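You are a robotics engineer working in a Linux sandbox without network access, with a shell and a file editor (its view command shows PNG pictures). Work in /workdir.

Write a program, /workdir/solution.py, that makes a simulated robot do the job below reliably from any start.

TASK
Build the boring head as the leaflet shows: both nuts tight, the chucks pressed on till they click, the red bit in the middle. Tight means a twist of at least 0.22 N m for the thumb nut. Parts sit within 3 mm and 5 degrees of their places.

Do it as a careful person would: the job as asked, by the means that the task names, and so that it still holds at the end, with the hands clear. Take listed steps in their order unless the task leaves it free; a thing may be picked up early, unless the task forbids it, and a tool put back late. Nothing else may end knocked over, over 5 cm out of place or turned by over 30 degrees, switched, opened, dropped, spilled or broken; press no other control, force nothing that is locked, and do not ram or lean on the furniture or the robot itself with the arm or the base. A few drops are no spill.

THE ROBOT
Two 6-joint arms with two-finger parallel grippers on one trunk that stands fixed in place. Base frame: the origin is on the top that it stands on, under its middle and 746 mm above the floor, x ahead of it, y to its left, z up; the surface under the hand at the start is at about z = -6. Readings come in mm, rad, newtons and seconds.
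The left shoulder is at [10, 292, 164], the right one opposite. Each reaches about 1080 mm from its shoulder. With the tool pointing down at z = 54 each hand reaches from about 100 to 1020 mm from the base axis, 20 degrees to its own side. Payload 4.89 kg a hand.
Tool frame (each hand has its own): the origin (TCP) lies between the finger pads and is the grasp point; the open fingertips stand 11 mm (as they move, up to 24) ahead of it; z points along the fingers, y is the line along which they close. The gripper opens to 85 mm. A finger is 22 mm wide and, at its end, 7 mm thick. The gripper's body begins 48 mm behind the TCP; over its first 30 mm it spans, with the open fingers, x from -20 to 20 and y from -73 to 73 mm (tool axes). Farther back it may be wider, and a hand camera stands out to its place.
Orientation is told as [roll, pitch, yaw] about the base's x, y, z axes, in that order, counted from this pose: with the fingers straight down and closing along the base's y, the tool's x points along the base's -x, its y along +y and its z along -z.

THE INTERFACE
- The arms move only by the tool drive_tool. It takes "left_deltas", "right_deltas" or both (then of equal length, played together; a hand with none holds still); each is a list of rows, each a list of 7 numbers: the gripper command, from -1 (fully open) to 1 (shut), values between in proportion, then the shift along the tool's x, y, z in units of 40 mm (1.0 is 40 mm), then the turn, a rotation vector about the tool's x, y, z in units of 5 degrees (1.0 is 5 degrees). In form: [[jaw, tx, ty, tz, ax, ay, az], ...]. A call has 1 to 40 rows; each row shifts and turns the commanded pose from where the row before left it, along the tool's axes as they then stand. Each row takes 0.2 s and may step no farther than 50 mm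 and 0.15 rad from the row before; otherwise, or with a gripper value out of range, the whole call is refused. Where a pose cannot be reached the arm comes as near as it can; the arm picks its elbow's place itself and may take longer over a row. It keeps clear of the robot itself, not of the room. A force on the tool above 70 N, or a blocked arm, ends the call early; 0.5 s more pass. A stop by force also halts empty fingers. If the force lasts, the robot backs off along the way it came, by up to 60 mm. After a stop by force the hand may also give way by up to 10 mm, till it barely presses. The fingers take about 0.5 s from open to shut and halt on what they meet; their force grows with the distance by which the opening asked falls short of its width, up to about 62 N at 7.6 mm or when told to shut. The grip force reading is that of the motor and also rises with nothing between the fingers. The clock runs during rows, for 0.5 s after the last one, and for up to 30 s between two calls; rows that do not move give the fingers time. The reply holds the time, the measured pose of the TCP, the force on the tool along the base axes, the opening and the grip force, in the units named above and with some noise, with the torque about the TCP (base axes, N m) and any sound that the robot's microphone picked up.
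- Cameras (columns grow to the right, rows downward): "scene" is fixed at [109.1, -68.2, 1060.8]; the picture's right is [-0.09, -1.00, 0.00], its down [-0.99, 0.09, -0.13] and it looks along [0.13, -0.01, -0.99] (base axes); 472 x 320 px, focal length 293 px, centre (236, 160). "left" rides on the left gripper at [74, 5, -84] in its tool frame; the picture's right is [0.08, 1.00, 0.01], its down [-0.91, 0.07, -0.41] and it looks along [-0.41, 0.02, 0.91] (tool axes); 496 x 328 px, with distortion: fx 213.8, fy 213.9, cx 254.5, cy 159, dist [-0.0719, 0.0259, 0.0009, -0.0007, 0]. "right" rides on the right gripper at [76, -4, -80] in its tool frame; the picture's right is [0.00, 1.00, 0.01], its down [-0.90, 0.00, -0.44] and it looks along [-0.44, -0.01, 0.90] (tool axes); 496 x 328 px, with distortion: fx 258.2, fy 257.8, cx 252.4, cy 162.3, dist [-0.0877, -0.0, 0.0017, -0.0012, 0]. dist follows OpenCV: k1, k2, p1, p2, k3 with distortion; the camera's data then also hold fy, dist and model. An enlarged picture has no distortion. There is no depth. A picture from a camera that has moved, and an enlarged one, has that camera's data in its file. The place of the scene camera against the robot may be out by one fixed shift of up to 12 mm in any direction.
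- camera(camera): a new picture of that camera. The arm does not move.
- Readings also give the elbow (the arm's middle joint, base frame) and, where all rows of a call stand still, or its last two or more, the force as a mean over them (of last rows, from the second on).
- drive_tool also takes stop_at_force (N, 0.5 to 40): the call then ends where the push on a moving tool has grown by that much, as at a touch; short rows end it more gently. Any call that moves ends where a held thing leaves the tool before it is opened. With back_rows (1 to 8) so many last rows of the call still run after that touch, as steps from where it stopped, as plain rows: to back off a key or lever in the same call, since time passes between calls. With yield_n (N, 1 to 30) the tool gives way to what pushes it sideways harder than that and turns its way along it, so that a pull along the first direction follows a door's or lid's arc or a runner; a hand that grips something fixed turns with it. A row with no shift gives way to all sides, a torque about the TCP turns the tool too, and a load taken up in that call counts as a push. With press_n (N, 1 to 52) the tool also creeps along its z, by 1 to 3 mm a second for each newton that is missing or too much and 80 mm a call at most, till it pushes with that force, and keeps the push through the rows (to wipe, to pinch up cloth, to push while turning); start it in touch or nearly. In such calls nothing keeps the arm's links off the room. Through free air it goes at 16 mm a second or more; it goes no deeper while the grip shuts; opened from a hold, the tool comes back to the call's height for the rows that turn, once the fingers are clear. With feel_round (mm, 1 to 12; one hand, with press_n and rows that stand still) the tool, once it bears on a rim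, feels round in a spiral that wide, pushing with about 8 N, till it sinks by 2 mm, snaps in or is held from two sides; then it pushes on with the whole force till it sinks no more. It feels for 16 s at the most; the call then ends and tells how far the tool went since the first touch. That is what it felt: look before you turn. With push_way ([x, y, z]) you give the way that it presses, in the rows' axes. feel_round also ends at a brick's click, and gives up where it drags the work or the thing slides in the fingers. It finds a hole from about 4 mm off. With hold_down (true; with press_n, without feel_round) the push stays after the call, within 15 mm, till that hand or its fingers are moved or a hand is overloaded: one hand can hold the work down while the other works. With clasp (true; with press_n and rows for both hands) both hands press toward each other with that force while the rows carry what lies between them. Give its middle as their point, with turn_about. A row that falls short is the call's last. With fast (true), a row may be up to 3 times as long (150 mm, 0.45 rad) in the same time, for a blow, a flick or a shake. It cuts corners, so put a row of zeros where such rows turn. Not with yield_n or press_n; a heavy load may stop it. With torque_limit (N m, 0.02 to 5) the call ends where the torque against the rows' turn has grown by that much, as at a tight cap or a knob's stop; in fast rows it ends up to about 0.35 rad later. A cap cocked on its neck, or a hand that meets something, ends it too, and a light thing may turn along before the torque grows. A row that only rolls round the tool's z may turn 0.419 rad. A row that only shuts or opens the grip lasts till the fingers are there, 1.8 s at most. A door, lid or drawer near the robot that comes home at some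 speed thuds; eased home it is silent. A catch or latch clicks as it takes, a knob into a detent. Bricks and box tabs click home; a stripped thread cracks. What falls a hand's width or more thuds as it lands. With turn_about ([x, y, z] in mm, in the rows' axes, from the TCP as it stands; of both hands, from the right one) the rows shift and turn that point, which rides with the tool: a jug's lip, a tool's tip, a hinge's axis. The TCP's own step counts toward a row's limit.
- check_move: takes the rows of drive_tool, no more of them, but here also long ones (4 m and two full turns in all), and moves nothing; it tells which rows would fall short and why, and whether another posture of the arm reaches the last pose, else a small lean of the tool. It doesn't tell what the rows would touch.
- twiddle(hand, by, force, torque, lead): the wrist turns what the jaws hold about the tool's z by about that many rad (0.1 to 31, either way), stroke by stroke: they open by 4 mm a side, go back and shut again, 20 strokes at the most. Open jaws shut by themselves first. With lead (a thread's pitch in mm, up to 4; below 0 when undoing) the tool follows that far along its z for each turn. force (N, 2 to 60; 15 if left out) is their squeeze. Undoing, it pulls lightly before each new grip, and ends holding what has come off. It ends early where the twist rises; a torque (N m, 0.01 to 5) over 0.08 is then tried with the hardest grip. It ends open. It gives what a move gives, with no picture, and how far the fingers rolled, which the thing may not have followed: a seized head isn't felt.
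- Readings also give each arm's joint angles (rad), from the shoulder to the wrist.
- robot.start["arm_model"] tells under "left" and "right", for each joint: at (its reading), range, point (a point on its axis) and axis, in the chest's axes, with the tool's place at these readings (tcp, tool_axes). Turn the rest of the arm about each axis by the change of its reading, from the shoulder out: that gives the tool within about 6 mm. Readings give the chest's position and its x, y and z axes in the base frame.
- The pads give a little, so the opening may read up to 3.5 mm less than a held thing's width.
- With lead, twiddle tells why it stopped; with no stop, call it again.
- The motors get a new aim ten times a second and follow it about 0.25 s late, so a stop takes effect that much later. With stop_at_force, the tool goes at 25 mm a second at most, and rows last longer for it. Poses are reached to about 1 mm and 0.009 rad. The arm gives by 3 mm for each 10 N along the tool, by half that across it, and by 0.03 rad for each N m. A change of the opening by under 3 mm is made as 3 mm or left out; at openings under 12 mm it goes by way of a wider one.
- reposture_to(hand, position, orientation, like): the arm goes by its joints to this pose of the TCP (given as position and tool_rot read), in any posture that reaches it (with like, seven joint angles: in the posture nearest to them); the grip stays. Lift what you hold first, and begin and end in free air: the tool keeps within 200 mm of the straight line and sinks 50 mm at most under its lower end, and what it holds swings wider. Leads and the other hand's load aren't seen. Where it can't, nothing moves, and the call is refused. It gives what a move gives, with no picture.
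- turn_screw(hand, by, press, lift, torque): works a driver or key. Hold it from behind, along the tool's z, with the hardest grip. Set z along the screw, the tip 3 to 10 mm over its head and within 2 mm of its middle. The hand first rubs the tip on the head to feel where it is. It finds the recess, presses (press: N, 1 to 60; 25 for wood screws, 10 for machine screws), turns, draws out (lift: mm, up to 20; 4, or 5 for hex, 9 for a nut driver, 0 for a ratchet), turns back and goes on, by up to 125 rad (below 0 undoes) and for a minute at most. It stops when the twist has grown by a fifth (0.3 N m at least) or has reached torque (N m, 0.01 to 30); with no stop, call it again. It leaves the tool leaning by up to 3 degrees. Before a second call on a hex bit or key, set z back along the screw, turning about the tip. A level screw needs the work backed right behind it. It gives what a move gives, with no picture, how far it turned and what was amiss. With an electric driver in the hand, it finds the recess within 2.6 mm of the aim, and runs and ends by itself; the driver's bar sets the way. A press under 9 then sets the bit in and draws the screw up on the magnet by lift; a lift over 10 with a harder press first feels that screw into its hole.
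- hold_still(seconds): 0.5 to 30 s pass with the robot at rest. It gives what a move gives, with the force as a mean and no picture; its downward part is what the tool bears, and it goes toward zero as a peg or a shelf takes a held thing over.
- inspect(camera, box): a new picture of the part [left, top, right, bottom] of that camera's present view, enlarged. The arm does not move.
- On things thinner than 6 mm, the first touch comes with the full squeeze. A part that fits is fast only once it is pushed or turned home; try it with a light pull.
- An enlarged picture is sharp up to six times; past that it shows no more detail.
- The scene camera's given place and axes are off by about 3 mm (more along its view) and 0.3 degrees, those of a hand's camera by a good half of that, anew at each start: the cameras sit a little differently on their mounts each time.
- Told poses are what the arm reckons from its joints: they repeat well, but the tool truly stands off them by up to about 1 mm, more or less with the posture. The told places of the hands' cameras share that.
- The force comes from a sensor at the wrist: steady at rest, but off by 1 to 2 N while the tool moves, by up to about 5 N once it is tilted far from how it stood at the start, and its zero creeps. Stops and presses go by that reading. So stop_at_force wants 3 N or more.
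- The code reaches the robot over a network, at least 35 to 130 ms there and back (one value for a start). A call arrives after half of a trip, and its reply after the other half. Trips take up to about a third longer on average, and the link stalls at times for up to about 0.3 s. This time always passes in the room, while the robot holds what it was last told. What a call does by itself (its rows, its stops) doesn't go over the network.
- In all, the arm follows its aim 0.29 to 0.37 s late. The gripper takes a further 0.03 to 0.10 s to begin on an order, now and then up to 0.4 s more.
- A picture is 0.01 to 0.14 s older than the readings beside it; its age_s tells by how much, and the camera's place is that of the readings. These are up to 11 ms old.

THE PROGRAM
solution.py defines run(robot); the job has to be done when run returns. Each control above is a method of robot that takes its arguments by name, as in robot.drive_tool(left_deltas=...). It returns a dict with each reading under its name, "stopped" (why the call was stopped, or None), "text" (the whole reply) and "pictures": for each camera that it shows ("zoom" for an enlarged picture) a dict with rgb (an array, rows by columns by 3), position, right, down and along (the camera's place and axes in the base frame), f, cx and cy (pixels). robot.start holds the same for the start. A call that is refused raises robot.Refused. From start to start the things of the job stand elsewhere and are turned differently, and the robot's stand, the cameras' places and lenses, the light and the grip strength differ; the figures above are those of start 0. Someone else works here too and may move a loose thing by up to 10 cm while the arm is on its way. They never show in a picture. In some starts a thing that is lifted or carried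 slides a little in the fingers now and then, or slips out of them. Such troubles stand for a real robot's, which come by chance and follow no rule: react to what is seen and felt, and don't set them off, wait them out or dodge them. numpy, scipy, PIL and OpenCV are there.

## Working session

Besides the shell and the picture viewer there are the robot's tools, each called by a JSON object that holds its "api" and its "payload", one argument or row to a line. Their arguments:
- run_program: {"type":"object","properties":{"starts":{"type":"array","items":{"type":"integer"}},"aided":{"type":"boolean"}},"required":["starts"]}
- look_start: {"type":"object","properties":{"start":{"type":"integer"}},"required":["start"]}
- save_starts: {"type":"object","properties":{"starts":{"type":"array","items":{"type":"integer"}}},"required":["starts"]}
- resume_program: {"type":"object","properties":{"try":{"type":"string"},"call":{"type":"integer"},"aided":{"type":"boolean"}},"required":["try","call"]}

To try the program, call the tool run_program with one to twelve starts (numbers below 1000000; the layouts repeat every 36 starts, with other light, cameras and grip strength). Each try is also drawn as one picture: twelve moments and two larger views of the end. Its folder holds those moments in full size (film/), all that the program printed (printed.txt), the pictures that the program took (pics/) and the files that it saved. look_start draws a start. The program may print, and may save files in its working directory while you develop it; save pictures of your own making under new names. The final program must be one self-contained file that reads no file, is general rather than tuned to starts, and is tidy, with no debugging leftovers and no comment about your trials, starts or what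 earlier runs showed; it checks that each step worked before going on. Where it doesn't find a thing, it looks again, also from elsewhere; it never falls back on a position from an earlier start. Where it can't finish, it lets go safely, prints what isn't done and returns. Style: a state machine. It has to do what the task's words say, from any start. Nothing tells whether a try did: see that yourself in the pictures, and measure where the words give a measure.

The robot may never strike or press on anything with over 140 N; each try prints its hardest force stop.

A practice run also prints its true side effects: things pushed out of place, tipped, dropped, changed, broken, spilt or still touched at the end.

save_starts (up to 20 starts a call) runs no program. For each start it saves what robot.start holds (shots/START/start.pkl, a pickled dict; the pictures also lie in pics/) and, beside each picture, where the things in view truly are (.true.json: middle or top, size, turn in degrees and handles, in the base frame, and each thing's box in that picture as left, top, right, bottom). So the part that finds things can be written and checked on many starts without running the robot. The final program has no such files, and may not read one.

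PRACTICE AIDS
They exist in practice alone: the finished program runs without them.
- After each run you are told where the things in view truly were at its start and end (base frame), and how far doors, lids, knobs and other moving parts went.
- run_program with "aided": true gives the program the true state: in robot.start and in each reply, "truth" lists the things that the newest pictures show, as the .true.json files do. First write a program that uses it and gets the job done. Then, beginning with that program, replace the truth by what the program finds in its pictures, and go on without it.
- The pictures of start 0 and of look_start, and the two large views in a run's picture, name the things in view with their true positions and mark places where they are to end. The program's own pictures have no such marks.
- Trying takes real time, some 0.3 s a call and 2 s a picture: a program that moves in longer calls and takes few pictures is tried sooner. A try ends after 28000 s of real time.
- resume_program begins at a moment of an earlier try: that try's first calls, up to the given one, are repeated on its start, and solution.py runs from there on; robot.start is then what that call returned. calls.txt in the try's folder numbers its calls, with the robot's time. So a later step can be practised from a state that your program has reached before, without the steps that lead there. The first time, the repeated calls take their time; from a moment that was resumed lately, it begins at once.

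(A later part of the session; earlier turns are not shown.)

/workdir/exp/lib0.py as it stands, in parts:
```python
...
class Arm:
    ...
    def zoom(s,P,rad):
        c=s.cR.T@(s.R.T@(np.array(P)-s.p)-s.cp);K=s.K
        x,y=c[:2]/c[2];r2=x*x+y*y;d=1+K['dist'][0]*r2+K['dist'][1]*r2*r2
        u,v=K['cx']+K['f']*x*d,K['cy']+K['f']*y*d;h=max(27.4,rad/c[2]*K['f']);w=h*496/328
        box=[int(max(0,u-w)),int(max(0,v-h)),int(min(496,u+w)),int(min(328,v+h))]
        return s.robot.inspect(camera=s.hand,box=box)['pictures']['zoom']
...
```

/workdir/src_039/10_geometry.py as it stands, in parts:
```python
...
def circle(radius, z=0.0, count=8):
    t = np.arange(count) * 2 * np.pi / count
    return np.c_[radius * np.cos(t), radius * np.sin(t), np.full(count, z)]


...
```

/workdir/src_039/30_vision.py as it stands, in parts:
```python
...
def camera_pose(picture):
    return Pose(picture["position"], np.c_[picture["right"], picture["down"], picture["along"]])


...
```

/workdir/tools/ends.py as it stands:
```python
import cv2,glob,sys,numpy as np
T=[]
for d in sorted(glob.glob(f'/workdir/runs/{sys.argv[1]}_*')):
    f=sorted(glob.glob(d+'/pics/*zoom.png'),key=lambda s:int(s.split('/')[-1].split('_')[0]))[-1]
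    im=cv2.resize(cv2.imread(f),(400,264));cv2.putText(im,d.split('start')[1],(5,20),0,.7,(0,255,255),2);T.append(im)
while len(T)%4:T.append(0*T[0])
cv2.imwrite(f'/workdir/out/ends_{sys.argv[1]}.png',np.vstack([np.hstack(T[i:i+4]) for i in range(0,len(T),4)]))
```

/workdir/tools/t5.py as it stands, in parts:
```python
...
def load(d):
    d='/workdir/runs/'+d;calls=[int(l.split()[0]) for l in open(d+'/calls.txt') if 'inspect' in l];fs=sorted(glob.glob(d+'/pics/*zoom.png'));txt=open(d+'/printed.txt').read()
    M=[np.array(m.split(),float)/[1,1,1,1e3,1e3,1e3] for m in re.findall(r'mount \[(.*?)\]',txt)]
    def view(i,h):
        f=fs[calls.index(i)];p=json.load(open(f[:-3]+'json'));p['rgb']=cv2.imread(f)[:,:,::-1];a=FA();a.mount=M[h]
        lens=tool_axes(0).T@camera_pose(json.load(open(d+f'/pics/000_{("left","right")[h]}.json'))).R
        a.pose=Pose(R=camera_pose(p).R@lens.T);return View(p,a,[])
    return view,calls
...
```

View /workdir/out/ends_040.png

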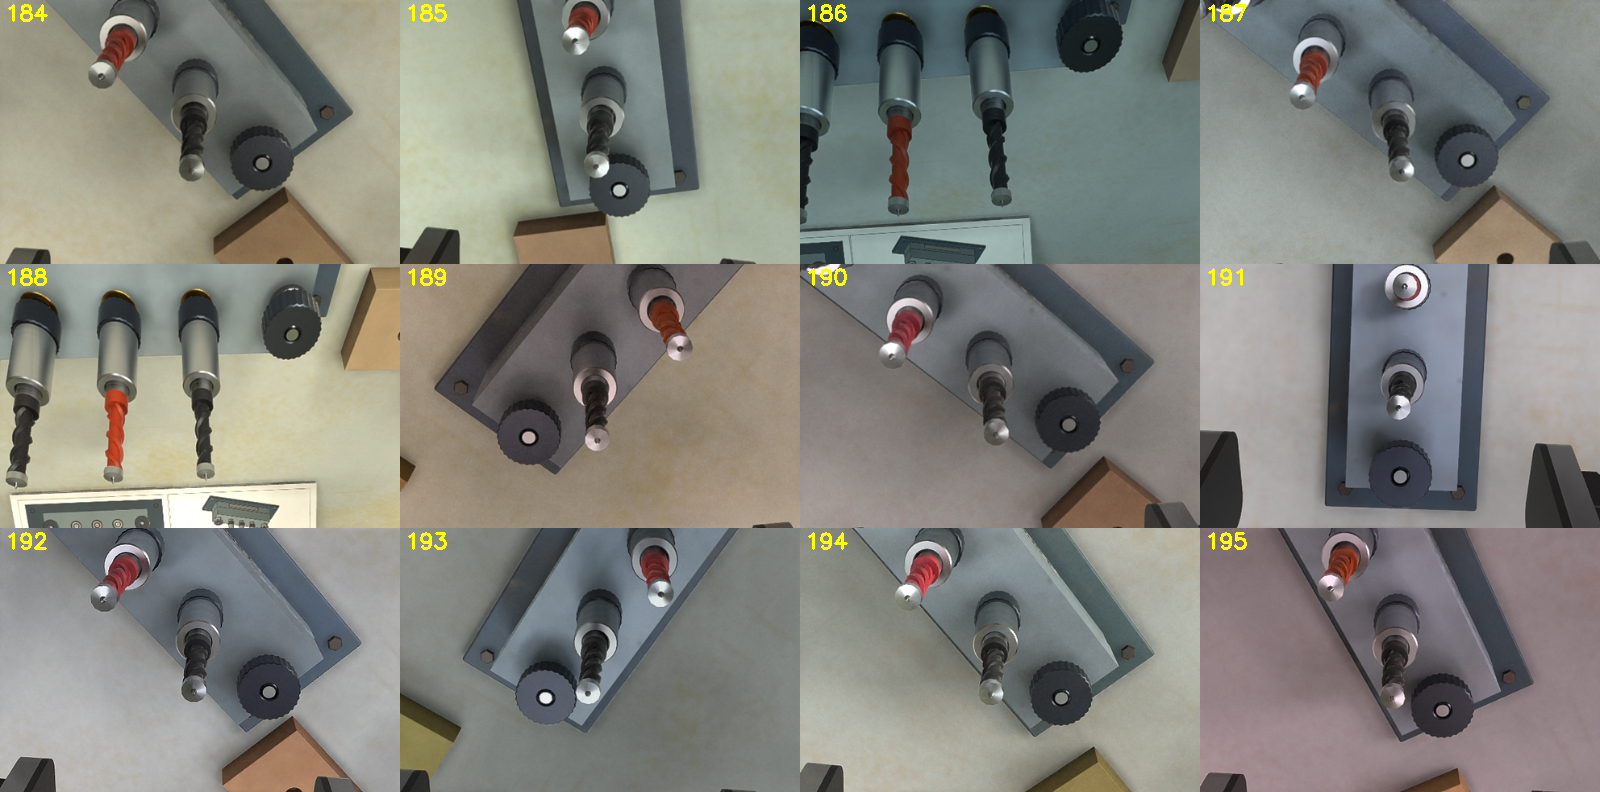

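{"api": "run_program", "payload": {
  "starts": [160,161,378,163,164,165,166,167,168,169,170,171]
}}

```text
start 160: the program ran to its end; ended at 1652 s after 750 calls; force stops 1, the hardest at 70 N; side effects: none; picture: runs/041_start160/film.png
truly, at the start (base frame, mm): ball bearing middle [453.0, 260.0, -2.0], turned -123.0 degrees; geared spindle middle [293.0, 412.0, 23.0], turned -110.0 degrees; ball bearing middle [129.0, 309.0, -2.0], turned -16.0 degrees; geared spindle middle [267.0, 217.0, 23.0], turned 67.0 degrees; ball bearing middle [190.0, 136.0, -2.0], turned -122.0 degrees; geared spindle middle [96.0, -36.0, 23.0], turned -66.0 degrees; black dowel bit middle [272.0, -287.0, 31.0], turned -100.0 degrees; red dowel bit middle [258.0, -365.0, 31.0], turned -100.0 degrees; black dowel bit middle [265.0, -326.0, 31.0], turned -100.0 degrees; gear cover middle [359.0, -20.0, 7.0], turned 89.0 degrees; thick washer middle [289.0, -194.0, 21.0], turned -100.0 degrees; thick washer middle [279.0, -251.0, 18.0], turned -97.0 degrees; quick chuck middle [361.0, -227.0, 2.0], turned -110.0 degrees; quick chuck middle [418.0, 146.0, 2.0], turned -98.0 degrees; quick chuck middle [109.0, -296.0, 2.0], turned -176.0 degrees; thumb nut middle [99.0, -200.0, 0.0], turned 54.0 degrees
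truly, at the end (base frame, mm): ball bearing middle [273.0, -2.0, 22.0], turned -165.0 degrees; geared spindle middle [265.0, -42.0, 48.0], turned -135.0 degrees; geared spindle middle [280.0, 37.0, 48.0], turned 67.0 degrees; black dowel bit middle [266.0, -42.0, 118.0], turned -21.0 degrees; red dowel bit middle [273.0, -2.0, 118.0], turned -95.0 degrees; black dowel bit middle [280.0, 37.0, 118.0], turned -95.0 degrees; gear cover middle [273.0, -3.0, 37.0], turned 80.0 degrees; thick washer middle [257.0, -89.0, 54.0], turned -97.0 degrees; quick chuck middle [273.0, -3.0, 81.0], turned 61.0 degrees; quick chuck middle [265.0, -42.0, 81.0], turned 169.0 degrees; quick chuck middle [280.0, 37.0, 81.0], turned 41.0 degrees; thumb nut middle [288.0, 84.0, 64.0], turned -12.0 degrees; thumb nut middle [257.0, -89.0, 64.0], turned 53.0 degrees
The bearing at -40 mm is seated.
The bearing at +0 mm is seated.
The bearing at +40 mm is seated.
The spindle at +40 mm is seated.
The spindle at +0 mm is seated.
The spindle at -40 mm is seated.
The cover at +0 mm is seated.
The washer at -88 mm is seated.
The washer at +88 mm is seated.
The nut at -88 mm is seated.
The nut at +88 mm is seated.
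The chuck at -40 mm is seated.
The chuck at +0 mm is seated.
The chuck at +40 mm is seated.
The black bit at -40 mm is seated.
The red bit at +0 mm is seated.
The black bit at +40 mm is seated.

start 161: the program ran to its end; ended at 1689 s after 784 calls; force stops 0; side effects: none; picture: runs/041_start161/film.png
truly, at the start (base frame, mm): ball bearing middle [428.0, 297.0, -1.0], turned -108.0 degrees; geared spindle middle [152.0, 139.0, 26.0], turned -119.0 degrees; ball bearing middle [94.0, 241.0, -1.0], turned 170.0 degrees; geared spindle middle [210.0, -32.0, 26.0], turned -171.0 degrees; ball bearing middle [141.0, -153.0, -1.0], turned -106.0 degrees; geared spindle middle [311.0, -243.0, 34.0], turned 174.0 degrees; black dowel bit middle [313.0, -396.0, 33.0], turned -94.0 degrees; black dowel bit middle [310.0, -438.0, 33.0], turned -94.0 degrees; gear cover middle [383.0, -109.0, 8.0], turned -95.0 degrees; thick washer middle [319.0, -298.0, 23.0], turned -94.0 degrees; thick washer middle [321.0, -344.0, 23.0], turned -99.0 degrees; quick chuck middle [462.0, -160.0, 3.0], turned -46.0 degrees; quick chuck middle [212.0, -127.0, 3.0], turned -125.0 degrees; quick chuck middle [371.0, -366.0, 3.0], turned -72.0 degrees; thumb nut middle [420.0, -282.0, 1.0], turned 11.0 degrees; thumb nut middle [131.0, -7.0, 1.0], turned 105.0 degrees
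truly, at the end (base frame, mm): ball bearing middle [284.0, -72.0, 24.0], turned -172.0 degrees; geared spindle middle [282.0, -113.0, 52.0], turned -141.0 degrees; black dowel bit middle [279.0, -155.0, 125.0], turned 7.0 degrees; red dowel bit middle [281.0, -113.0, 125.0], turned -83.0 degrees; black dowel bit middle [284.0, -72.0, 125.0], turned -23.0 degrees; gear cover middle [281.0, -113.0, 40.0], turned -94.0 degrees; thick washer middle [275.0, -205.0, 57.0], turned -69.0 degrees; thick washer middle [287.0, -21.0, 57.0], turned 33.0 degrees; quick chuck middle [282.0, -113.0, 85.0], turned 64.0 degrees; quick chuck middle [279.0, -155.0, 85.0], turned -71.0 degrees; quick chuck middle [284.0, -72.0, 85.0], turned 124.0 degrees; thumb nut middle [287.0, -22.0, 68.0], turned 3.0 degrees; thumb nut middle [275.0, -205.0, 68.0], turned 24.0 degrees
PICK: the fingers shut to 0.0 mm, which is not the bearing's width
The bearing at -42 mm is seated.
The bearing at +0 mm is seated.
The bearing at +42 mm is seated.
The spindle at +42 mm is seated.
The spindle at +0 mm is seated.
The spindle at -42 mm is seated.
The cover at +0 mm is seated.
The washer at -92 mm is seated.
The washer at +92 mm is seated.
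The nut at -92 mm is seated.
The nut at +92 mm is seated.
The chuck at -42 mm is seated.
The chuck at +0 mm is seated.
The chuck at +42 mm is seated.
The black bit at -42 mm is seated.
The red bit at +0 mm is seated.
The black bit at +42 mm is seated.

start 378: the program ran to its end; ended at 1822 s after 881 calls; force stops 0; side effects: none; picture: runs/041_start378/film.png
truly, at the start (base frame, mm): ball bearing middle [462.0, 96.0, 0.0], turned -21.0 degrees; geared spindle middle [462.0, 96.0, 27.0], turned 114.0 degrees; ball bearing middle [220.0, 78.0, 0.0], turned 101.0 degrees; geared spindle middle [462.0, 7.0, 26.0], turned 40.0 degrees; ball bearing middle [471.0, 203.0, 0.0], turned 66.0 degrees; geared spindle middle [239.0, 182.0, 26.0], turned 154.0 degrees; red dowel bit middle [231.0, -358.0, 34.0], turned -104.0 degrees; gear cover middle [369.0, -53.0, 9.0], turned -108.0 degrees; thick washer middle [275.0, -184.0, 23.0], turned -104.0 degrees; thick washer middle [264.0, -228.0, 23.0], turned -104.0 degrees; quick chuck middle [444.0, -131.0, 4.0], turned -176.0 degrees; quick chuck middle [459.0, -72.0, 4.0], turned 93.0 degrees; quick chuck middle [76.0, -145.0, 4.0], turned -120.0 degrees; thumb nut middle [185.0, 335.0, 2.0], turned -151.0 degrees; thumb nut middle [416.0, -208.0, 2.0], turned 107.0 degrees; head leaflet middle [613.0, -5.0, 118.0], turned -104.0 degrees
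truly, at the end (base frame, mm): geared spindle middle [282.0, 46.0, 51.0], turned 109.0 degrees; geared spindle middle [261.0, -34.0, 51.0], turned 20.0 degrees; ball bearing middle [261.0, -34.0, 24.0], turned 6.0 degrees; black dowel bit middle [261.0, -34.0, 124.0], turned -88.0 degrees; red dowel bit middle [271.0, 6.0, 124.0], turned -89.0 degrees; black dowel bit middle [282.0, 46.0, 124.0], turned -103.0 degrees; gear cover middle [271.0, 6.0, 40.0], turned -104.0 degrees; thick washer middle [249.0, -82.0, 57.0], turned -116.0 degrees; quick chuck middle [272.0, 6.0, 85.0], turned 40.0 degrees; quick chuck middle [261.0, -34.0, 85.0], turned -75.0 degrees; quick chuck middle [282.0, 46.0, 85.0], turned 83.0 degrees; thumb nut middle [249.0, -82.0, 67.0], turned 44.0 degrees; thumb nut middle [294.0, 93.0, 67.0], turned 43.0 degrees
The bearing at -41 mm is seated.
PICK: the fingers shut to 0.0 mm, which is not the bearing's width
The bearing at +0 mm is seated.
The spindle in its bearing at +41 mm is seated.
The spindle at +0 mm is seated.
The spindle at -41 mm is seated.
The cover at +0 mm is seated.
The washer at -90 mm is seated.
The washer at +90 mm is seated.
The nut at -90 mm is seated.
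The nut at +90 mm is seated.
The chuck at -41 mm is seated.
The chuck at +0 mm is seated.
The chuck at +41 mm is seated.
The black bit at -41 mm is seated.
The red bit at +0 mm is seated.
The black bit at +41 mm is seated.

start 163: the program ran to its end; ended at 1792 s after 818 calls; force stops 0; side effects: none; picture: runs/041_start163/film.png
truly, at the start (base frame, mm): ball bearing middle [341.0, 299.0, -2.0], turned -142.0 degrees; geared spindle middle [132.0, -72.0, 23.0], turned 3.0 degrees; geared spindle middle [343.0, -158.0, 23.0], turned -110.0 degrees; ball bearing middle [456.0, 149.0, -2.0], turned 121.0 degrees; geared spindle middle [128.0, -261.0, 23.0], turned 99.0 degrees; red dowel bit middle [299.0, -483.0, 30.0], turned -94.0 degrees; black dowel bit middle [296.0, -522.0, 30.0], turned -94.0 degrees; gear cover middle [439.0, -92.0, 7.0], turned 92.0 degrees; thick washer middle [302.0, -352.0, 21.0], turned -101.0 degrees; thick washer middle [305.0, -396.0, 21.0], turned -94.0 degrees; quick chuck middle [191.0, -129.0, 2.0], turned 97.0 degrees; quick chuck middle [71.0, -84.0, 2.0], turned 160.0 degrees; quick chuck middle [103.0, -576.0, 2.0], turned -87.0 degrees; thumb nut middle [215.0, -357.0, 0.0], turned 135.0 degrees; thumb nut middle [106.0, 15.0, 0.0], turned -100.0 degrees; head leaflet middle [616.0, -87.0, 124.0], turned -91.0 degrees
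truly, at the end (base frame, mm): ball bearing middle [274.0, -123.0, 22.0], turned -162.0 degrees; geared spindle middle [274.0, -123.0, 47.0], turned -105.0 degrees; ball bearing middle [271.0, -162.0, 22.0], turned 42.0 degrees; red dowel bit middle [271.0, -162.0, 116.0], turned 52.0 degrees; black dowel bit middle [274.0, -123.0, 116.0], turned -8.0 degrees; gear cover middle [271.0, -161.0, 36.0], turned 86.0 degrees; thick washer middle [265.0, -248.0, 53.0], turned -120.0 degrees; thick washer middle [276.0, -76.0, 53.0], turned 39.0 degrees; quick chuck middle [269.0, -201.0, 79.0], turned -131.0 degrees; quick chuck middle [271.0, -162.0, 79.0], turned 168.0 degrees; quick chuck middle [274.0, -123.0, 79.0], turned -118.0 degrees; thumb nut middle [277.0, -76.0, 62.0], turned -50.0 degrees; thumb nut middle [265.0, -248.0, 62.0], turned 15.0 degrees
The bearing at -39 mm is seated.
The bearing at +0 mm is seated.
The bearing at +39 mm is seated.
The spindle at +39 mm is seated.
The spindle at +0 mm is seated.
The spindle at -39 mm is seated.
The cover at +0 mm is seated.
The washer at -86 mm is seated.
The washer at +86 mm is seated.
The nut at -86 mm is seated.
The nut at +86 mm is seated.
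The chuck at -39 mm is seated.
The chuck at +0 mm is seated.
The chuck at +39 mm is seated.
The black bit at -39 mm is seated.
The red bit at +0 mm is seated.
The black bit at +39 mm is seated.

start 164: the program ran to its end; ended at 1460 s after 725 calls; force stops 0; side effects: none; picture: runs/041_start164/film.png
truly, at the start (base frame, mm): ball bearing middle [381.0, 426.0, -3.0], turned -7.0 degrees; geared spindle middle [69.0, 181.0, 23.0], turned -165.0 degrees; ball bearing middle [466.0, -221.0, -3.0], turned 121.0 degrees; geared spindle middle [189.0, 56.0, 23.0], turned -28.0 degrees; ball bearing middle [379.0, -13.0, -3.0], turned 164.0 degrees; geared spindle middle [469.0, 308.0, 23.0], turned -126.0 degrees; black dowel bit middle [371.0, -330.0, 30.0], turned -89.0 degrees; red dowel bit middle [371.0, -289.0, 30.0], turned -89.0 degrees; black dowel bit middle [372.0, -370.0, 30.0], turned -89.0 degrees; gear cover middle [482.0, 135.0, 6.0], turned 94.0 degrees; thick washer middle [373.0, -192.0, 20.0], turned -85.0 degrees; thick washer middle [370.0, -239.0, 20.0], turned -89.0 degrees; quick chuck middle [393.0, -66.0, 1.0], turned -61.0 degrees; quick chuck middle [227.0, -11.0, 1.0], turned -176.0 degrees; quick chuck middle [217.0, -67.0, 1.0], turned -60.0 degrees; thumb nut middle [119.0, -107.0, -1.0], turned 167.0 degrees
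truly, at the end (base frame, mm): ball bearing middle [317.0, -51.0, 21.0], turned -52.0 degrees; ball bearing middle [317.0, -10.0, 21.0], turned 149.0 degrees; geared spindle middle [317.0, -51.0, 48.0], turned 170.0 degrees; red dowel bit middle [317.0, -10.0, 119.0], turned -13.0 degrees; black dowel bit middle [316.0, 31.0, 119.0], turned 30.0 degrees; gear cover middle [317.0, -11.0, 37.0], turned 91.0 degrees; thick washer middle [318.0, -100.0, 54.0], turned -84.0 degrees; quick chuck middle [317.0, -10.0, 81.0], turned 91.0 degrees; quick chuck middle [317.0, -51.0, 81.0], turned -50.0 degrees; quick chuck middle [316.0, 31.0, 81.0], turned 173.0 degrees; thumb nut middle [315.0, 79.0, 64.0], turned 21.0 degrees; thumb nut middle [318.0, -99.0, 64.0], turned 68.0 degrees
The bearing at -41 mm is seated.
The bearing at +0 mm is seated.
The bearing at +41 mm is seated.
The spindle at +41 mm is seated.
The spindle at +0 mm is seated.
The spindle at -41 mm is seated.
The cover at +0 mm is seated.
The washer at -89 mm is seated.
The washer at +89 mm is seated.
The nut at -89 mm is seated.
The nut at +89 mm is seated.
The chuck at -41 mm is seated.
The chuck at +0 mm is seated.
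The chuck at +41 mm is seated.
The black bit at -41 mm is seated.
The red bit at +0 mm is seated.
The black bit at +41 mm is seated.

start 165: the program ran to its end; ended at 1448 s after 691 calls; force stops 0; side effects: none; picture: runs/041_start165/film.png
truly, at the start (base frame, mm): ball bearing middle [231.0, -138.0, -2.0], turned 127.0 degrees; geared spindle middle [460.0, 156.0, 22.0], turned -154.0 degrees; ball bearing middle [473.0, -65.0, -2.0], turned -143.0 degrees; geared spindle middle [180.0, 342.0, 22.0], turned -179.0 degrees; ball bearing middle [470.0, 7.0, -2.0], turned -66.0 degrees; geared spindle middle [175.0, 239.0, 22.0], turned 99.0 degrees; black dowel bit middle [323.0, -307.0, 29.0], turned -92.0 degrees; red dowel bit middle [325.0, -233.0, 29.0], turned -92.0 degrees; black dowel bit middle [324.0, -270.0, 29.0], turned -92.0 degrees; gear cover middle [395.0, 100.0, 7.0], turned 91.0 degrees; thick washer middle [328.0, -145.0, 20.0], turned -92.0 degrees; thick washer middle [328.0, -203.0, 13.0], turned -92.0 degrees; quick chuck middle [182.0, 84.0, 2.0], turned -113.0 degrees; quick chuck middle [479.0, 301.0, 2.0], turned -103.0 degrees; quick chuck middle [228.0, -32.0, 2.0], turned -93.0 degrees; thumb nut middle [267.0, 285.0, 0.0], turned -17.0 degrees
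truly, at the end (base frame, mm): geared spindle middle [283.0, 48.0, 45.0], turned -115.0 degrees; ball bearing middle [284.0, 85.0, 21.0], turned -130.0 degrees; ball bearing middle [282.0, 11.0, 21.0], turned -113.0 degrees; black dowel bit middle [284.0, 85.0, 110.0], turned -77.0 degrees; red dowel bit middle [283.0, 48.0, 110.0], turned -18.0 degrees; black dowel bit middle [282.0, 10.0, 110.0], turned -79.0 degrees; gear cover middle [283.0, 48.0, 34.0], turned 88.0 degrees; quick chuck middle [282.0, 10.0, 75.0], turned -169.0 degrees; quick chuck middle [284.0, 85.0, 75.0], turned 45.0 degrees; quick chuck middle [283.0, 48.0, 75.0], turned 156.0 degrees; thumb nut middle [281.0, -34.0, 59.0], turned 67.0 degrees; thumb nut middle [285.0, 129.0, 59.0], turned 102.0 degrees
The bearing at -37 mm is seated.
The bearing at +0 mm is seated.
The bearing at +37 mm is seated.
The spindle at +37 mm is seated.
The spindle at +0 mm is seated.
The spindle at -37 mm is seated.
The cover at +0 mm is seated.
The washer at -82 mm is seated.
The washer at +82 mm is seated.
The nut at -82 mm is seated.
The nut at +82 mm is seated.
The chuck at -37 mm is seated.
The chuck at +0 mm is seated.
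The chuck at +37 mm is seated.
The black bit at -37 mm is seated.
The red bit at +0 mm is seated.
The black bit at +37 mm is seated.

start 166: the program ran to its end; ended at 1960 s after 900 calls; force stops 0; side effects: none; picture: runs/041_start166/film.png
truly, at the start (base frame, mm): ball bearing middle [110.0, -130.0, 4.0], turned 52.0 degrees; geared spindle middle [450.0, 134.0, 14.0], turned -71.0 degrees; ball bearing middle [451.0, 18.0, 4.0], turned 43.0 degrees; geared spindle middle [471.0, 320.0, 29.0], turned -131.0 degrees; ball bearing middle [293.0, 213.0, 4.0], turned -63.0 degrees; geared spindle middle [459.0, -48.0, 29.0], turned -89.0 degrees; gear cover middle [366.0, -68.0, 13.0], turned 80.0 degrees; quick chuck middle [408.0, -198.0, 8.0], turned 171.0 degrees; quick chuck middle [234.0, -234.0, 8.0], turned -146.0 degrees; thumb nut middle [367.0, -243.0, 6.0], turned -107.0 degrees; thumb nut middle [130.0, 110.0, 6.0], turned -68.0 degrees; head leaflet middle [595.0, -173.0, 130.0], turned -99.0 degrees
truly, at the end (base frame, mm): geared spindle middle [263.0, -69.0, 54.0], turned -100.0 degrees; ball bearing middle [256.0, -108.0, 28.0], turned 22.0 degrees; geared spindle middle [256.0, -108.0, 54.0], turned 163.0 degrees; geared spindle middle [268.0, -30.0, 54.0], turned -86.0 degrees; red dowel bit middle [262.0, -68.0, 123.0], turned -16.0 degrees; black dowel bit middle [268.0, -30.0, 123.0], turned -93.0 degrees; gear cover middle [263.0, -69.0, 42.0], turned 82.0 degrees; quick chuck middle [256.0, -108.0, 86.0], turned -90.0 degrees; quick chuck middle [263.0, -69.0, 86.0], turned -31.0 degrees; quick chuck middle [268.0, -30.0, 86.0], turned -179.0 degrees; thumb nut middle [275.0, 17.0, 69.0], turned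 -38.0 degrees; thumb nut middle [250.0, -155.0, 69.0], turned -146.0 degrees
The bearing at -39 mm is seated.
The bearing at +0 mm is seated.
The bearing at +39 mm is seated.
The spindle at +39 mm is seated.
The spindle at +0 mm is seated.
INSERT: the spindle has slipped from the fingers
The spindle at -39 mm is seated.
The cover at +0 mm is seated.
The washer at -86 mm is seated.
The washer at +86 mm is seated.
The nut at -86 mm is seated.
The nut at +86 mm is seated.
The chuck at -39 mm is seated.
PICK: the fingers shut to 0.0 mm, which is not the chuck's width
LAY_DOWN: the chuck has slipped from the fingers
The chuck at +0 mm is seated.
The chuck at +39 mm is seated.
The black bit at -39 mm is seated.
The red bit at +0 mm is seated.
The black bit at +39 mm is seated.

start 167: the program ran to its end; ended at 1536 s after 720 calls; force stops 0; side effects: none; picture: runs/041_start167/film.png
truly, at the start (base frame, mm): geared spindle middle [214.0, 380.0, 24.0], turned -147.0 degrees; ball bearing middle [208.0, 192.0, -2.0], turned -100.0 degrees; geared spindle middle [72.0, 193.0, 24.0], turned 127.0 degrees; ball bearing middle [131.0, 64.0, -2.0], turned -16.0 degrees; geared spindle middle [359.0, -27.0, 24.0], turned 89.0 degrees; gear cover middle [453.0, 8.0, 7.0], turned 90.0 degrees; thick washer middle [334.0, -236.0, 15.0], turned -94.0 degrees; quick chuck middle [363.0, 95.0, 2.0], turned -74.0 degrees; quick chuck middle [496.0, 199.0, 2.0], turned 111.0 degrees; quick chuck middle [181.0, -151.0, 2.0], turned 88.0 degrees; thumb nut middle [190.0, -42.0, 0.0], turned -137.0 degrees; thumb nut middle [182.0, -274.0, 0.0], turned -64.0 degrees; head leaflet middle [649.0, -35.0, 123.0], turned -95.0 degrees
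truly, at the end (base frame, mm): geared spindle middle [293.0, 51.0, 50.0], turned 94.0 degrees; black dowel bit middle [291.0, -31.0, 123.0], turned -20.0 degrees; red dowel bit middle [292.0, 10.0, 123.0], turned -78.0 degrees; black dowel bit middle [294.0, 51.0, 123.0], turned 27.0 degrees; gear cover middle [291.0, 10.0, 38.0], turned 88.0 degrees; quick chuck middle [290.0, -31.0, 84.0], turned 66.0 degrees; quick chuck middle [293.0, 51.0, 84.0], turned -56.0 degrees; quick chuck middle [292.0, 10.0, 84.0], turned -162.0 degrees; thumb nut middle [289.0, -81.0, 66.0], turned 125.0 degrees; thumb nut middle [295.0, 101.0, 66.0], turned -75.0 degrees
The bearing at -41 mm is seated.
The bearing at +0 mm is seated.
The bearing at +41 mm is seated.
The spindle at +41 mm is seated.
The spindle at +0 mm is seated.
The spindle at -41 mm is seated.
The cover at +0 mm is seated.
The washer at -91 mm is seated.
The washer at +91 mm is seated.
The nut at -91 mm is seated.
The nut at +91 mm is seated.
The chuck at -41 mm is seated.
The chuck at +0 mm is seated.
The chuck at +41 mm is seated.
The black bit at -41 mm is seated.
The red bit at +0 mm is seated.
The black bit at +41 mm is seated.

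start 168: the program ran to its end; ended at 1562 s after 737 calls; force stops 0; side effects: none; picture: runs/041_start168/film.png
truly, at the start (base frame, mm): ball bearing middle [127.0, -125.0, 1.0], turned 43.0 degrees; geared spindle middle [200.0, 70.0, 27.0], turned 119.0 degrees; ball bearing middle [450.0, -56.0, 1.0], turned -171.0 degrees; geared spindle middle [309.0, 105.0, 27.0], turned 174.0 degrees; ball bearing middle [202.0, -278.0, 1.0], turned 85.0 degrees; geared spindle middle [453.0, 67.0, 27.0], turned -15.0 degrees; black dowel bit middle [241.0, -418.0, 34.0], turned -103.0 degrees; red dowel bit middle [223.0, -496.0, 34.0], turned -103.0 degrees; black dowel bit middle [232.0, -457.0, 34.0], turned -103.0 degrees; gear cover middle [399.0, -177.0, 10.0], turned -112.0 degrees; quick chuck middle [128.0, -23.0, 5.0], turned 81.0 degrees; quick chuck middle [329.0, -403.0, 5.0], turned 80.0 degrees; quick chuck middle [287.0, -527.0, 5.0], turned -149.0 degrees; thumb nut middle [251.0, 136.0, 3.0], turned -108.0 degrees; thumb nut middle [104.0, 68.0, 3.0], turned -114.0 degrees; head leaflet middle [589.0, -193.0, 132.0], turned -103.0 degrees
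truly, at the end (base frame, mm): ball bearing middle [266.0, -95.0, 25.0], turned 176.0 degrees; geared spindle middle [247.0, -173.0, 52.0], turned 22.0 degrees; black dowel bit middle [248.0, -173.0, 122.0], turned -101.0 degrees; red dowel bit middle [256.0, -134.0, 122.0], turned 3.0 degrees; black dowel bit middle [266.0, -96.0, 122.0], turned -56.0 degrees; gear cover middle [256.0, -134.0, 40.0], turned -103.0 degrees; thick washer middle [236.0, -219.0, 57.0], turned -111.0 degrees; quick chuck middle [247.0, -173.0, 84.0], turned -65.0 degrees; quick chuck middle [256.0, -134.0, 84.0], turned -79.0 degrees; quick chuck middle [266.0, -95.0, 84.0], turned 57.0 degrees; thumb nut middle [236.0, -220.0, 67.0], turned -80.0 degrees; thumb nut middle [276.0, -49.0, 67.0], turned -105.0 degrees
The bearing at -40 mm is seated.
The bearing at +0 mm is seated.
The bearing at +40 mm is seated.
The spindle at +40 mm is seated.
The spindle at +0 mm is seated.
The spindle at -40 mm is seated.
The cover at +0 mm is seated.
The washer at -88 mm is seated.
The washer at +88 mm is seated.
The nut at -88 mm is seated.
The nut at +88 mm is seated.
The chuck at -40 mm is seated.
The chuck at +0 mm is seated.
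The chuck at +40 mm is seated.
The black bit at -40 mm is seated.
The red bit at +0 mm is seated.
The black bit at +40 mm is seated.

start 169: the program ran to its end; ended at 1665 s after 819 calls; force stops 0; side effects: none; picture: runs/041_start169/film.png
truly, at the start (base frame, mm): ball bearing middle [423.0, 290.0, 4.0], turned 57.0 degrees; geared spindle middle [413.0, -41.0, 28.0], turned -81.0 degrees; geared spindle middle [239.0, 208.0, 28.0], turned 12.0 degrees; geared spindle middle [464.0, 97.0, 28.0], turned 2.0 degrees; gear cover middle [417.0, -201.0, 12.0], turned -74.0 degrees; quick chuck middle [131.0, -95.0, 8.0], turned 160.0 degrees; quick chuck middle [475.0, -27.0, 8.0], turned 69.0 degrees; thumb nut middle [214.0, -337.0, 6.0], turned 160.0 degrees; head leaflet middle [623.0, -14.0, 136.0], turned -90.0 degrees
truly, at the end (base frame, mm): ball bearing middle [284.0, -84.0, 27.0], turned -47.0 degrees; geared spindle middle [283.0, -8.0, 51.0], turned -102.0 degrees; geared spindle middle [284.0, -46.0, 51.0], turned 2.0 degrees; black dowel bit middle [284.0, -84.0, 118.0], turned -14.0 degrees; red dowel bit middle [284.0, -46.0, 118.0], turned -89.0 degrees; black dowel bit middle [283.0, -8.0, 118.0], turned 31.0 degrees; gear cover middle [283.0, -46.0, 41.0], turned -90.0 degrees; quick chuck middle [284.0, -46.0, 82.0], turned -37.0 degrees; quick chuck middle [283.0, -8.0, 82.0], turned -6.0 degrees; quick chuck middle [284.0, -84.0, 82.0], turned -95.0 degrees; thumb nut middle [283.0, 37.0, 66.0], turned -159.0 degrees; thumb nut middle [284.0, -129.0, 66.0], turned -134.0 degrees
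The bearing at -38 mm is seated.
The bearing at +0 mm is seated.
The bearing at +38 mm is seated.
The spindle at +38 mm is seated.
The spindle at +0 mm is seated.
The spindle at -38 mm is seated.
The cover at +0 mm is seated.
The washer at -83 mm is seated.
The washer at +83 mm is seated.
The nut at -83 mm is seated.
The nut at +83 mm is seated.
The chuck at -38 mm is seated.
The chuck at +0 mm is seated.
PICK: the fingers shut to 0.0 mm, which is not the chuck's width
The chuck at +38 mm is seated.
The black bit at -38 mm is seated.
The red bit at +0 mm is seated.
The black bit at +38 mm is seated.

start 170: the program ran to its end; ended at 1597 s after 777 calls; force stops 0; side effects: none; picture: runs/041_start170/film.png
truly, at the start (base frame, mm): ball bearing middle [78.0, -45.0, 3.0], turned -77.0 degrees; geared spindle middle [145.0, 225.0, 28.0], turned 90.0 degrees; ball bearing middle [216.0, 290.0, 3.0], turned -150.0 degrees; geared spindle middle [386.0, -33.0, 28.0], turned 121.0 degrees; ball bearing middle [83.0, -311.0, 3.0], turned -138.0 degrees; geared spindle middle [56.0, 95.0, 28.0], turned -44.0 degrees; black dowel bit middle [240.0, -374.0, 35.0], turned -97.0 degrees; red dowel bit middle [235.0, -412.0, 35.0], turned -97.0 degrees; black dowel bit middle [231.0, -449.0, 35.0], turned -97.0 degrees; gear cover middle [365.0, -179.0, 12.0], turned 91.0 degrees; quick chuck middle [143.0, -61.0, 7.0], turned -118.0 degrees; quick chuck middle [65.0, -251.0, 7.0], turned 20.0 degrees; quick chuck middle [391.0, 66.0, 7.0], turned 118.0 degrees; thumb nut middle [230.0, 227.0, 5.0], turned -22.0 degrees; thumb nut middle [433.0, -477.0, 5.0], turned 78.0 degrees; head leaflet middle [580.0, -95.0, 128.0], turned -98.0 degrees
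truly, at the end (base frame, mm): black dowel bit middle [219.0, -128.0, 118.0], turned -89.0 degrees; red dowel bit middle [223.0, -91.0, 118.0], turned -59.0 degrees; black dowel bit middle [228.0, -53.0, 118.0], turned -60.0 degrees; gear cover middle [223.0, -90.0, 40.0], turned 83.0 degrees; thick washer middle [213.0, -173.0, 56.0], turned -118.0 degrees; quick chuck middle [219.0, -128.0, 82.0], turned 77.0 degrees; quick chuck middle [223.0, -91.0, 82.0], turned 122.0 degrees; quick chuck middle [228.0, -53.0, 82.0], turned -79.0 degrees; thumb nut middle [213.0, -173.0, 66.0], turned 155.0 degrees; thumb nut middle [233.0, -8.0, 66.0], turned 124.0 degrees
The bearing at -38 mm is seated.
The bearing at +0 mm is seated.
The bearing at +38 mm is seated.
The spindle at +38 mm is seated.
The spindle at +0 mm is seated.
The spindle at -38 mm is seated.
The cover at +0 mm is seated.
The washer at -83 mm is seated.
The washer at +83 mm is seated.
The nut at -83 mm is seated.
The nut at +83 mm is seated.
The chuck at -38 mm is seated.
The chuck at +0 mm is seated.
The chuck at +38 mm is seated.
The black bit at -38 mm is seated.
The red bit at +0 mm is seated.
The black bit at +38 mm is seated.

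start 171: the program ran to its end; ended at 1533 s after 749 calls; force stops 0; side effects: none; picture: runs/041_start171/film.png
truly, at the start (base frame, mm): ball bearing middle [323.0, 51.0, -3.0], turned 147.0 degrees; geared spindle middle [283.0, 172.0, 24.0], turned 1.0 degrees; ball bearing middle [421.0, 476.0, -3.0], turned -92.0 degrees; geared spindle middle [158.0, 234.0, 33.0], turned -58.0 degrees; ball bearing middle [53.0, 221.0, -3.0], turned -131.0 degrees; geared spindle middle [45.0, 100.0, 24.0], turned 52.0 degrees; black dowel bit middle [305.0, -243.0, 32.0], turned -84.0 degrees; red dowel bit middle [295.0, -159.0, 32.0], turned -84.0 degrees; black dowel bit middle [300.0, -201.0, 32.0], turned -84.0 degrees; gear cover middle [380.0, 235.0, 6.0], turned 92.0 degrees; thick washer middle [284.0, -58.0, 21.0], turned -84.0 degrees; thick washer middle [289.0, -106.0, 21.0], turned -84.0 degrees; quick chuck middle [361.0, 21.0, 1.0], turned -164.0 degrees; quick chuck middle [308.0, 410.0, 1.0], turned -8.0 degrees; quick chuck middle [381.0, -220.0, 1.0], turned 37.0 degrees; thumb nut middle [197.0, -89.0, -1.0], turned 164.0 degrees
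truly, at the end (base frame, mm): ball bearing middle [219.0, 72.0, 22.0], turned 122.0 degrees; geared spindle middle [210.0, 157.0, 51.0], turned -5.0 degrees; ball bearing middle [210.0, 157.0, 22.0], turned -116.0 degrees; black dowel bit middle [210.0, 157.0, 126.0], turned 12.0 degrees; red dowel bit middle [215.0, 115.0, 126.0], turned -18.0 degrees; black dowel bit middle [219.0, 72.0, 126.0], turned -78.0 degrees; gear cover middle [214.0, 114.0, 38.0], turned 96.0 degrees; thick washer middle [225.0, 21.0, 56.0], turned -107.0 degrees; quick chuck middle [215.0, 115.0, 85.0], turned 74.0 degrees; quick chuck middle [219.0, 72.0, 85.0], turned 28.0 degrees; quick chuck middle [210.0, 157.0, 85.0], turned -9.0 degrees; thumb nut middle [204.0, 207.0, 67.0], turned 86.0 degrees; thumb nut middle [225.0, 22.0, 67.0], turned 14.0 degrees
The bearing at -43 mm is seated.
The bearing at +0 mm is seated.
The bearing at +43 mm is seated.
The spindle at +43 mm is seated.
The spindle at +0 mm is seated.
PICK: the spindle has slipped from the fingers
The spindle at -43 mm is seated.
The cover at +0 mm is seated.
The washer at -94 mm is seated.
The washer at +94 mm is seated.
The nut at -94 mm is seated.
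The nut at +94 mm is seated.
The chuck at -43 mm is seated.
The chuck at +0 mm is seated.
The chuck at +43 mm is seated.
The black bit at -43 mm is seated.
The red bit at +0 mm is seated.
The black bit at +43 mm is seated.
```

```bash
cd /workdir && cat > tools/ends2.py <<'E'
# for each run: the latest close-up that shows the given point (the first black bit)
import cv2,glob,sys,json,numpy as np
T=[]
for a in sys.argv[2:]:
    n,*p=a.split(',');p=np.array(p,float);d=glob.glob(f'/workdir/runs/04*_start{n}')[-1]
    F=sorted(glob.glob(d+'/pics/*zoom.png'),key=lambda s:int(s.split('/')[-1].split('_')[0]))[::-1]
    for i,f in enumerate(F):
        c=json.load(open(f[:-3]+'json'));c=c.get('camera',c) if isinstance(c.get('camera'),dict) else c
        l=np.array([c['right'],c['down'],c['along']])@(p-c['position']);u=l[:2]/l[2]*c['f']+[c['cx'],c['cy']];im=cv2.imread(f)
        if l[2]>0 and 15<u[0]<im.shape[1]-15 and 15<u[1]<im.shape[0]-15: break
    cv2.circle(im,tuple(int(x) for x in u),40,(0,255,0),1);im=cv2.resize(im,(330,218));cv2.putText(im,f'{n} -{i}',(5,20),0,.6,(0,255,255),2);T.append(im)
cv2.imwrite(f'/workdir/out/{sys.argv[1]}.png',np.hstack(T))
E
python3 tools/ends2.py first_bits 195,289,-106,123 163,269,-201,116 164,317,-51,119 166,256,-108,123; python3 tools/ends.py 041; python3 - <<'E'
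import cv2,numpy as np
a=cv2.imread('/workdir/out/ends_041.png');b=cv2.imread('/workdir/out/first_bits.png')
cv2.imwrite('/workdir/out/both_041.png',np.vstack([cv2.resize(a,(1320,654),interpolation=cv2.INTER_AREA),b]))
E
```

```text
(no output)
```

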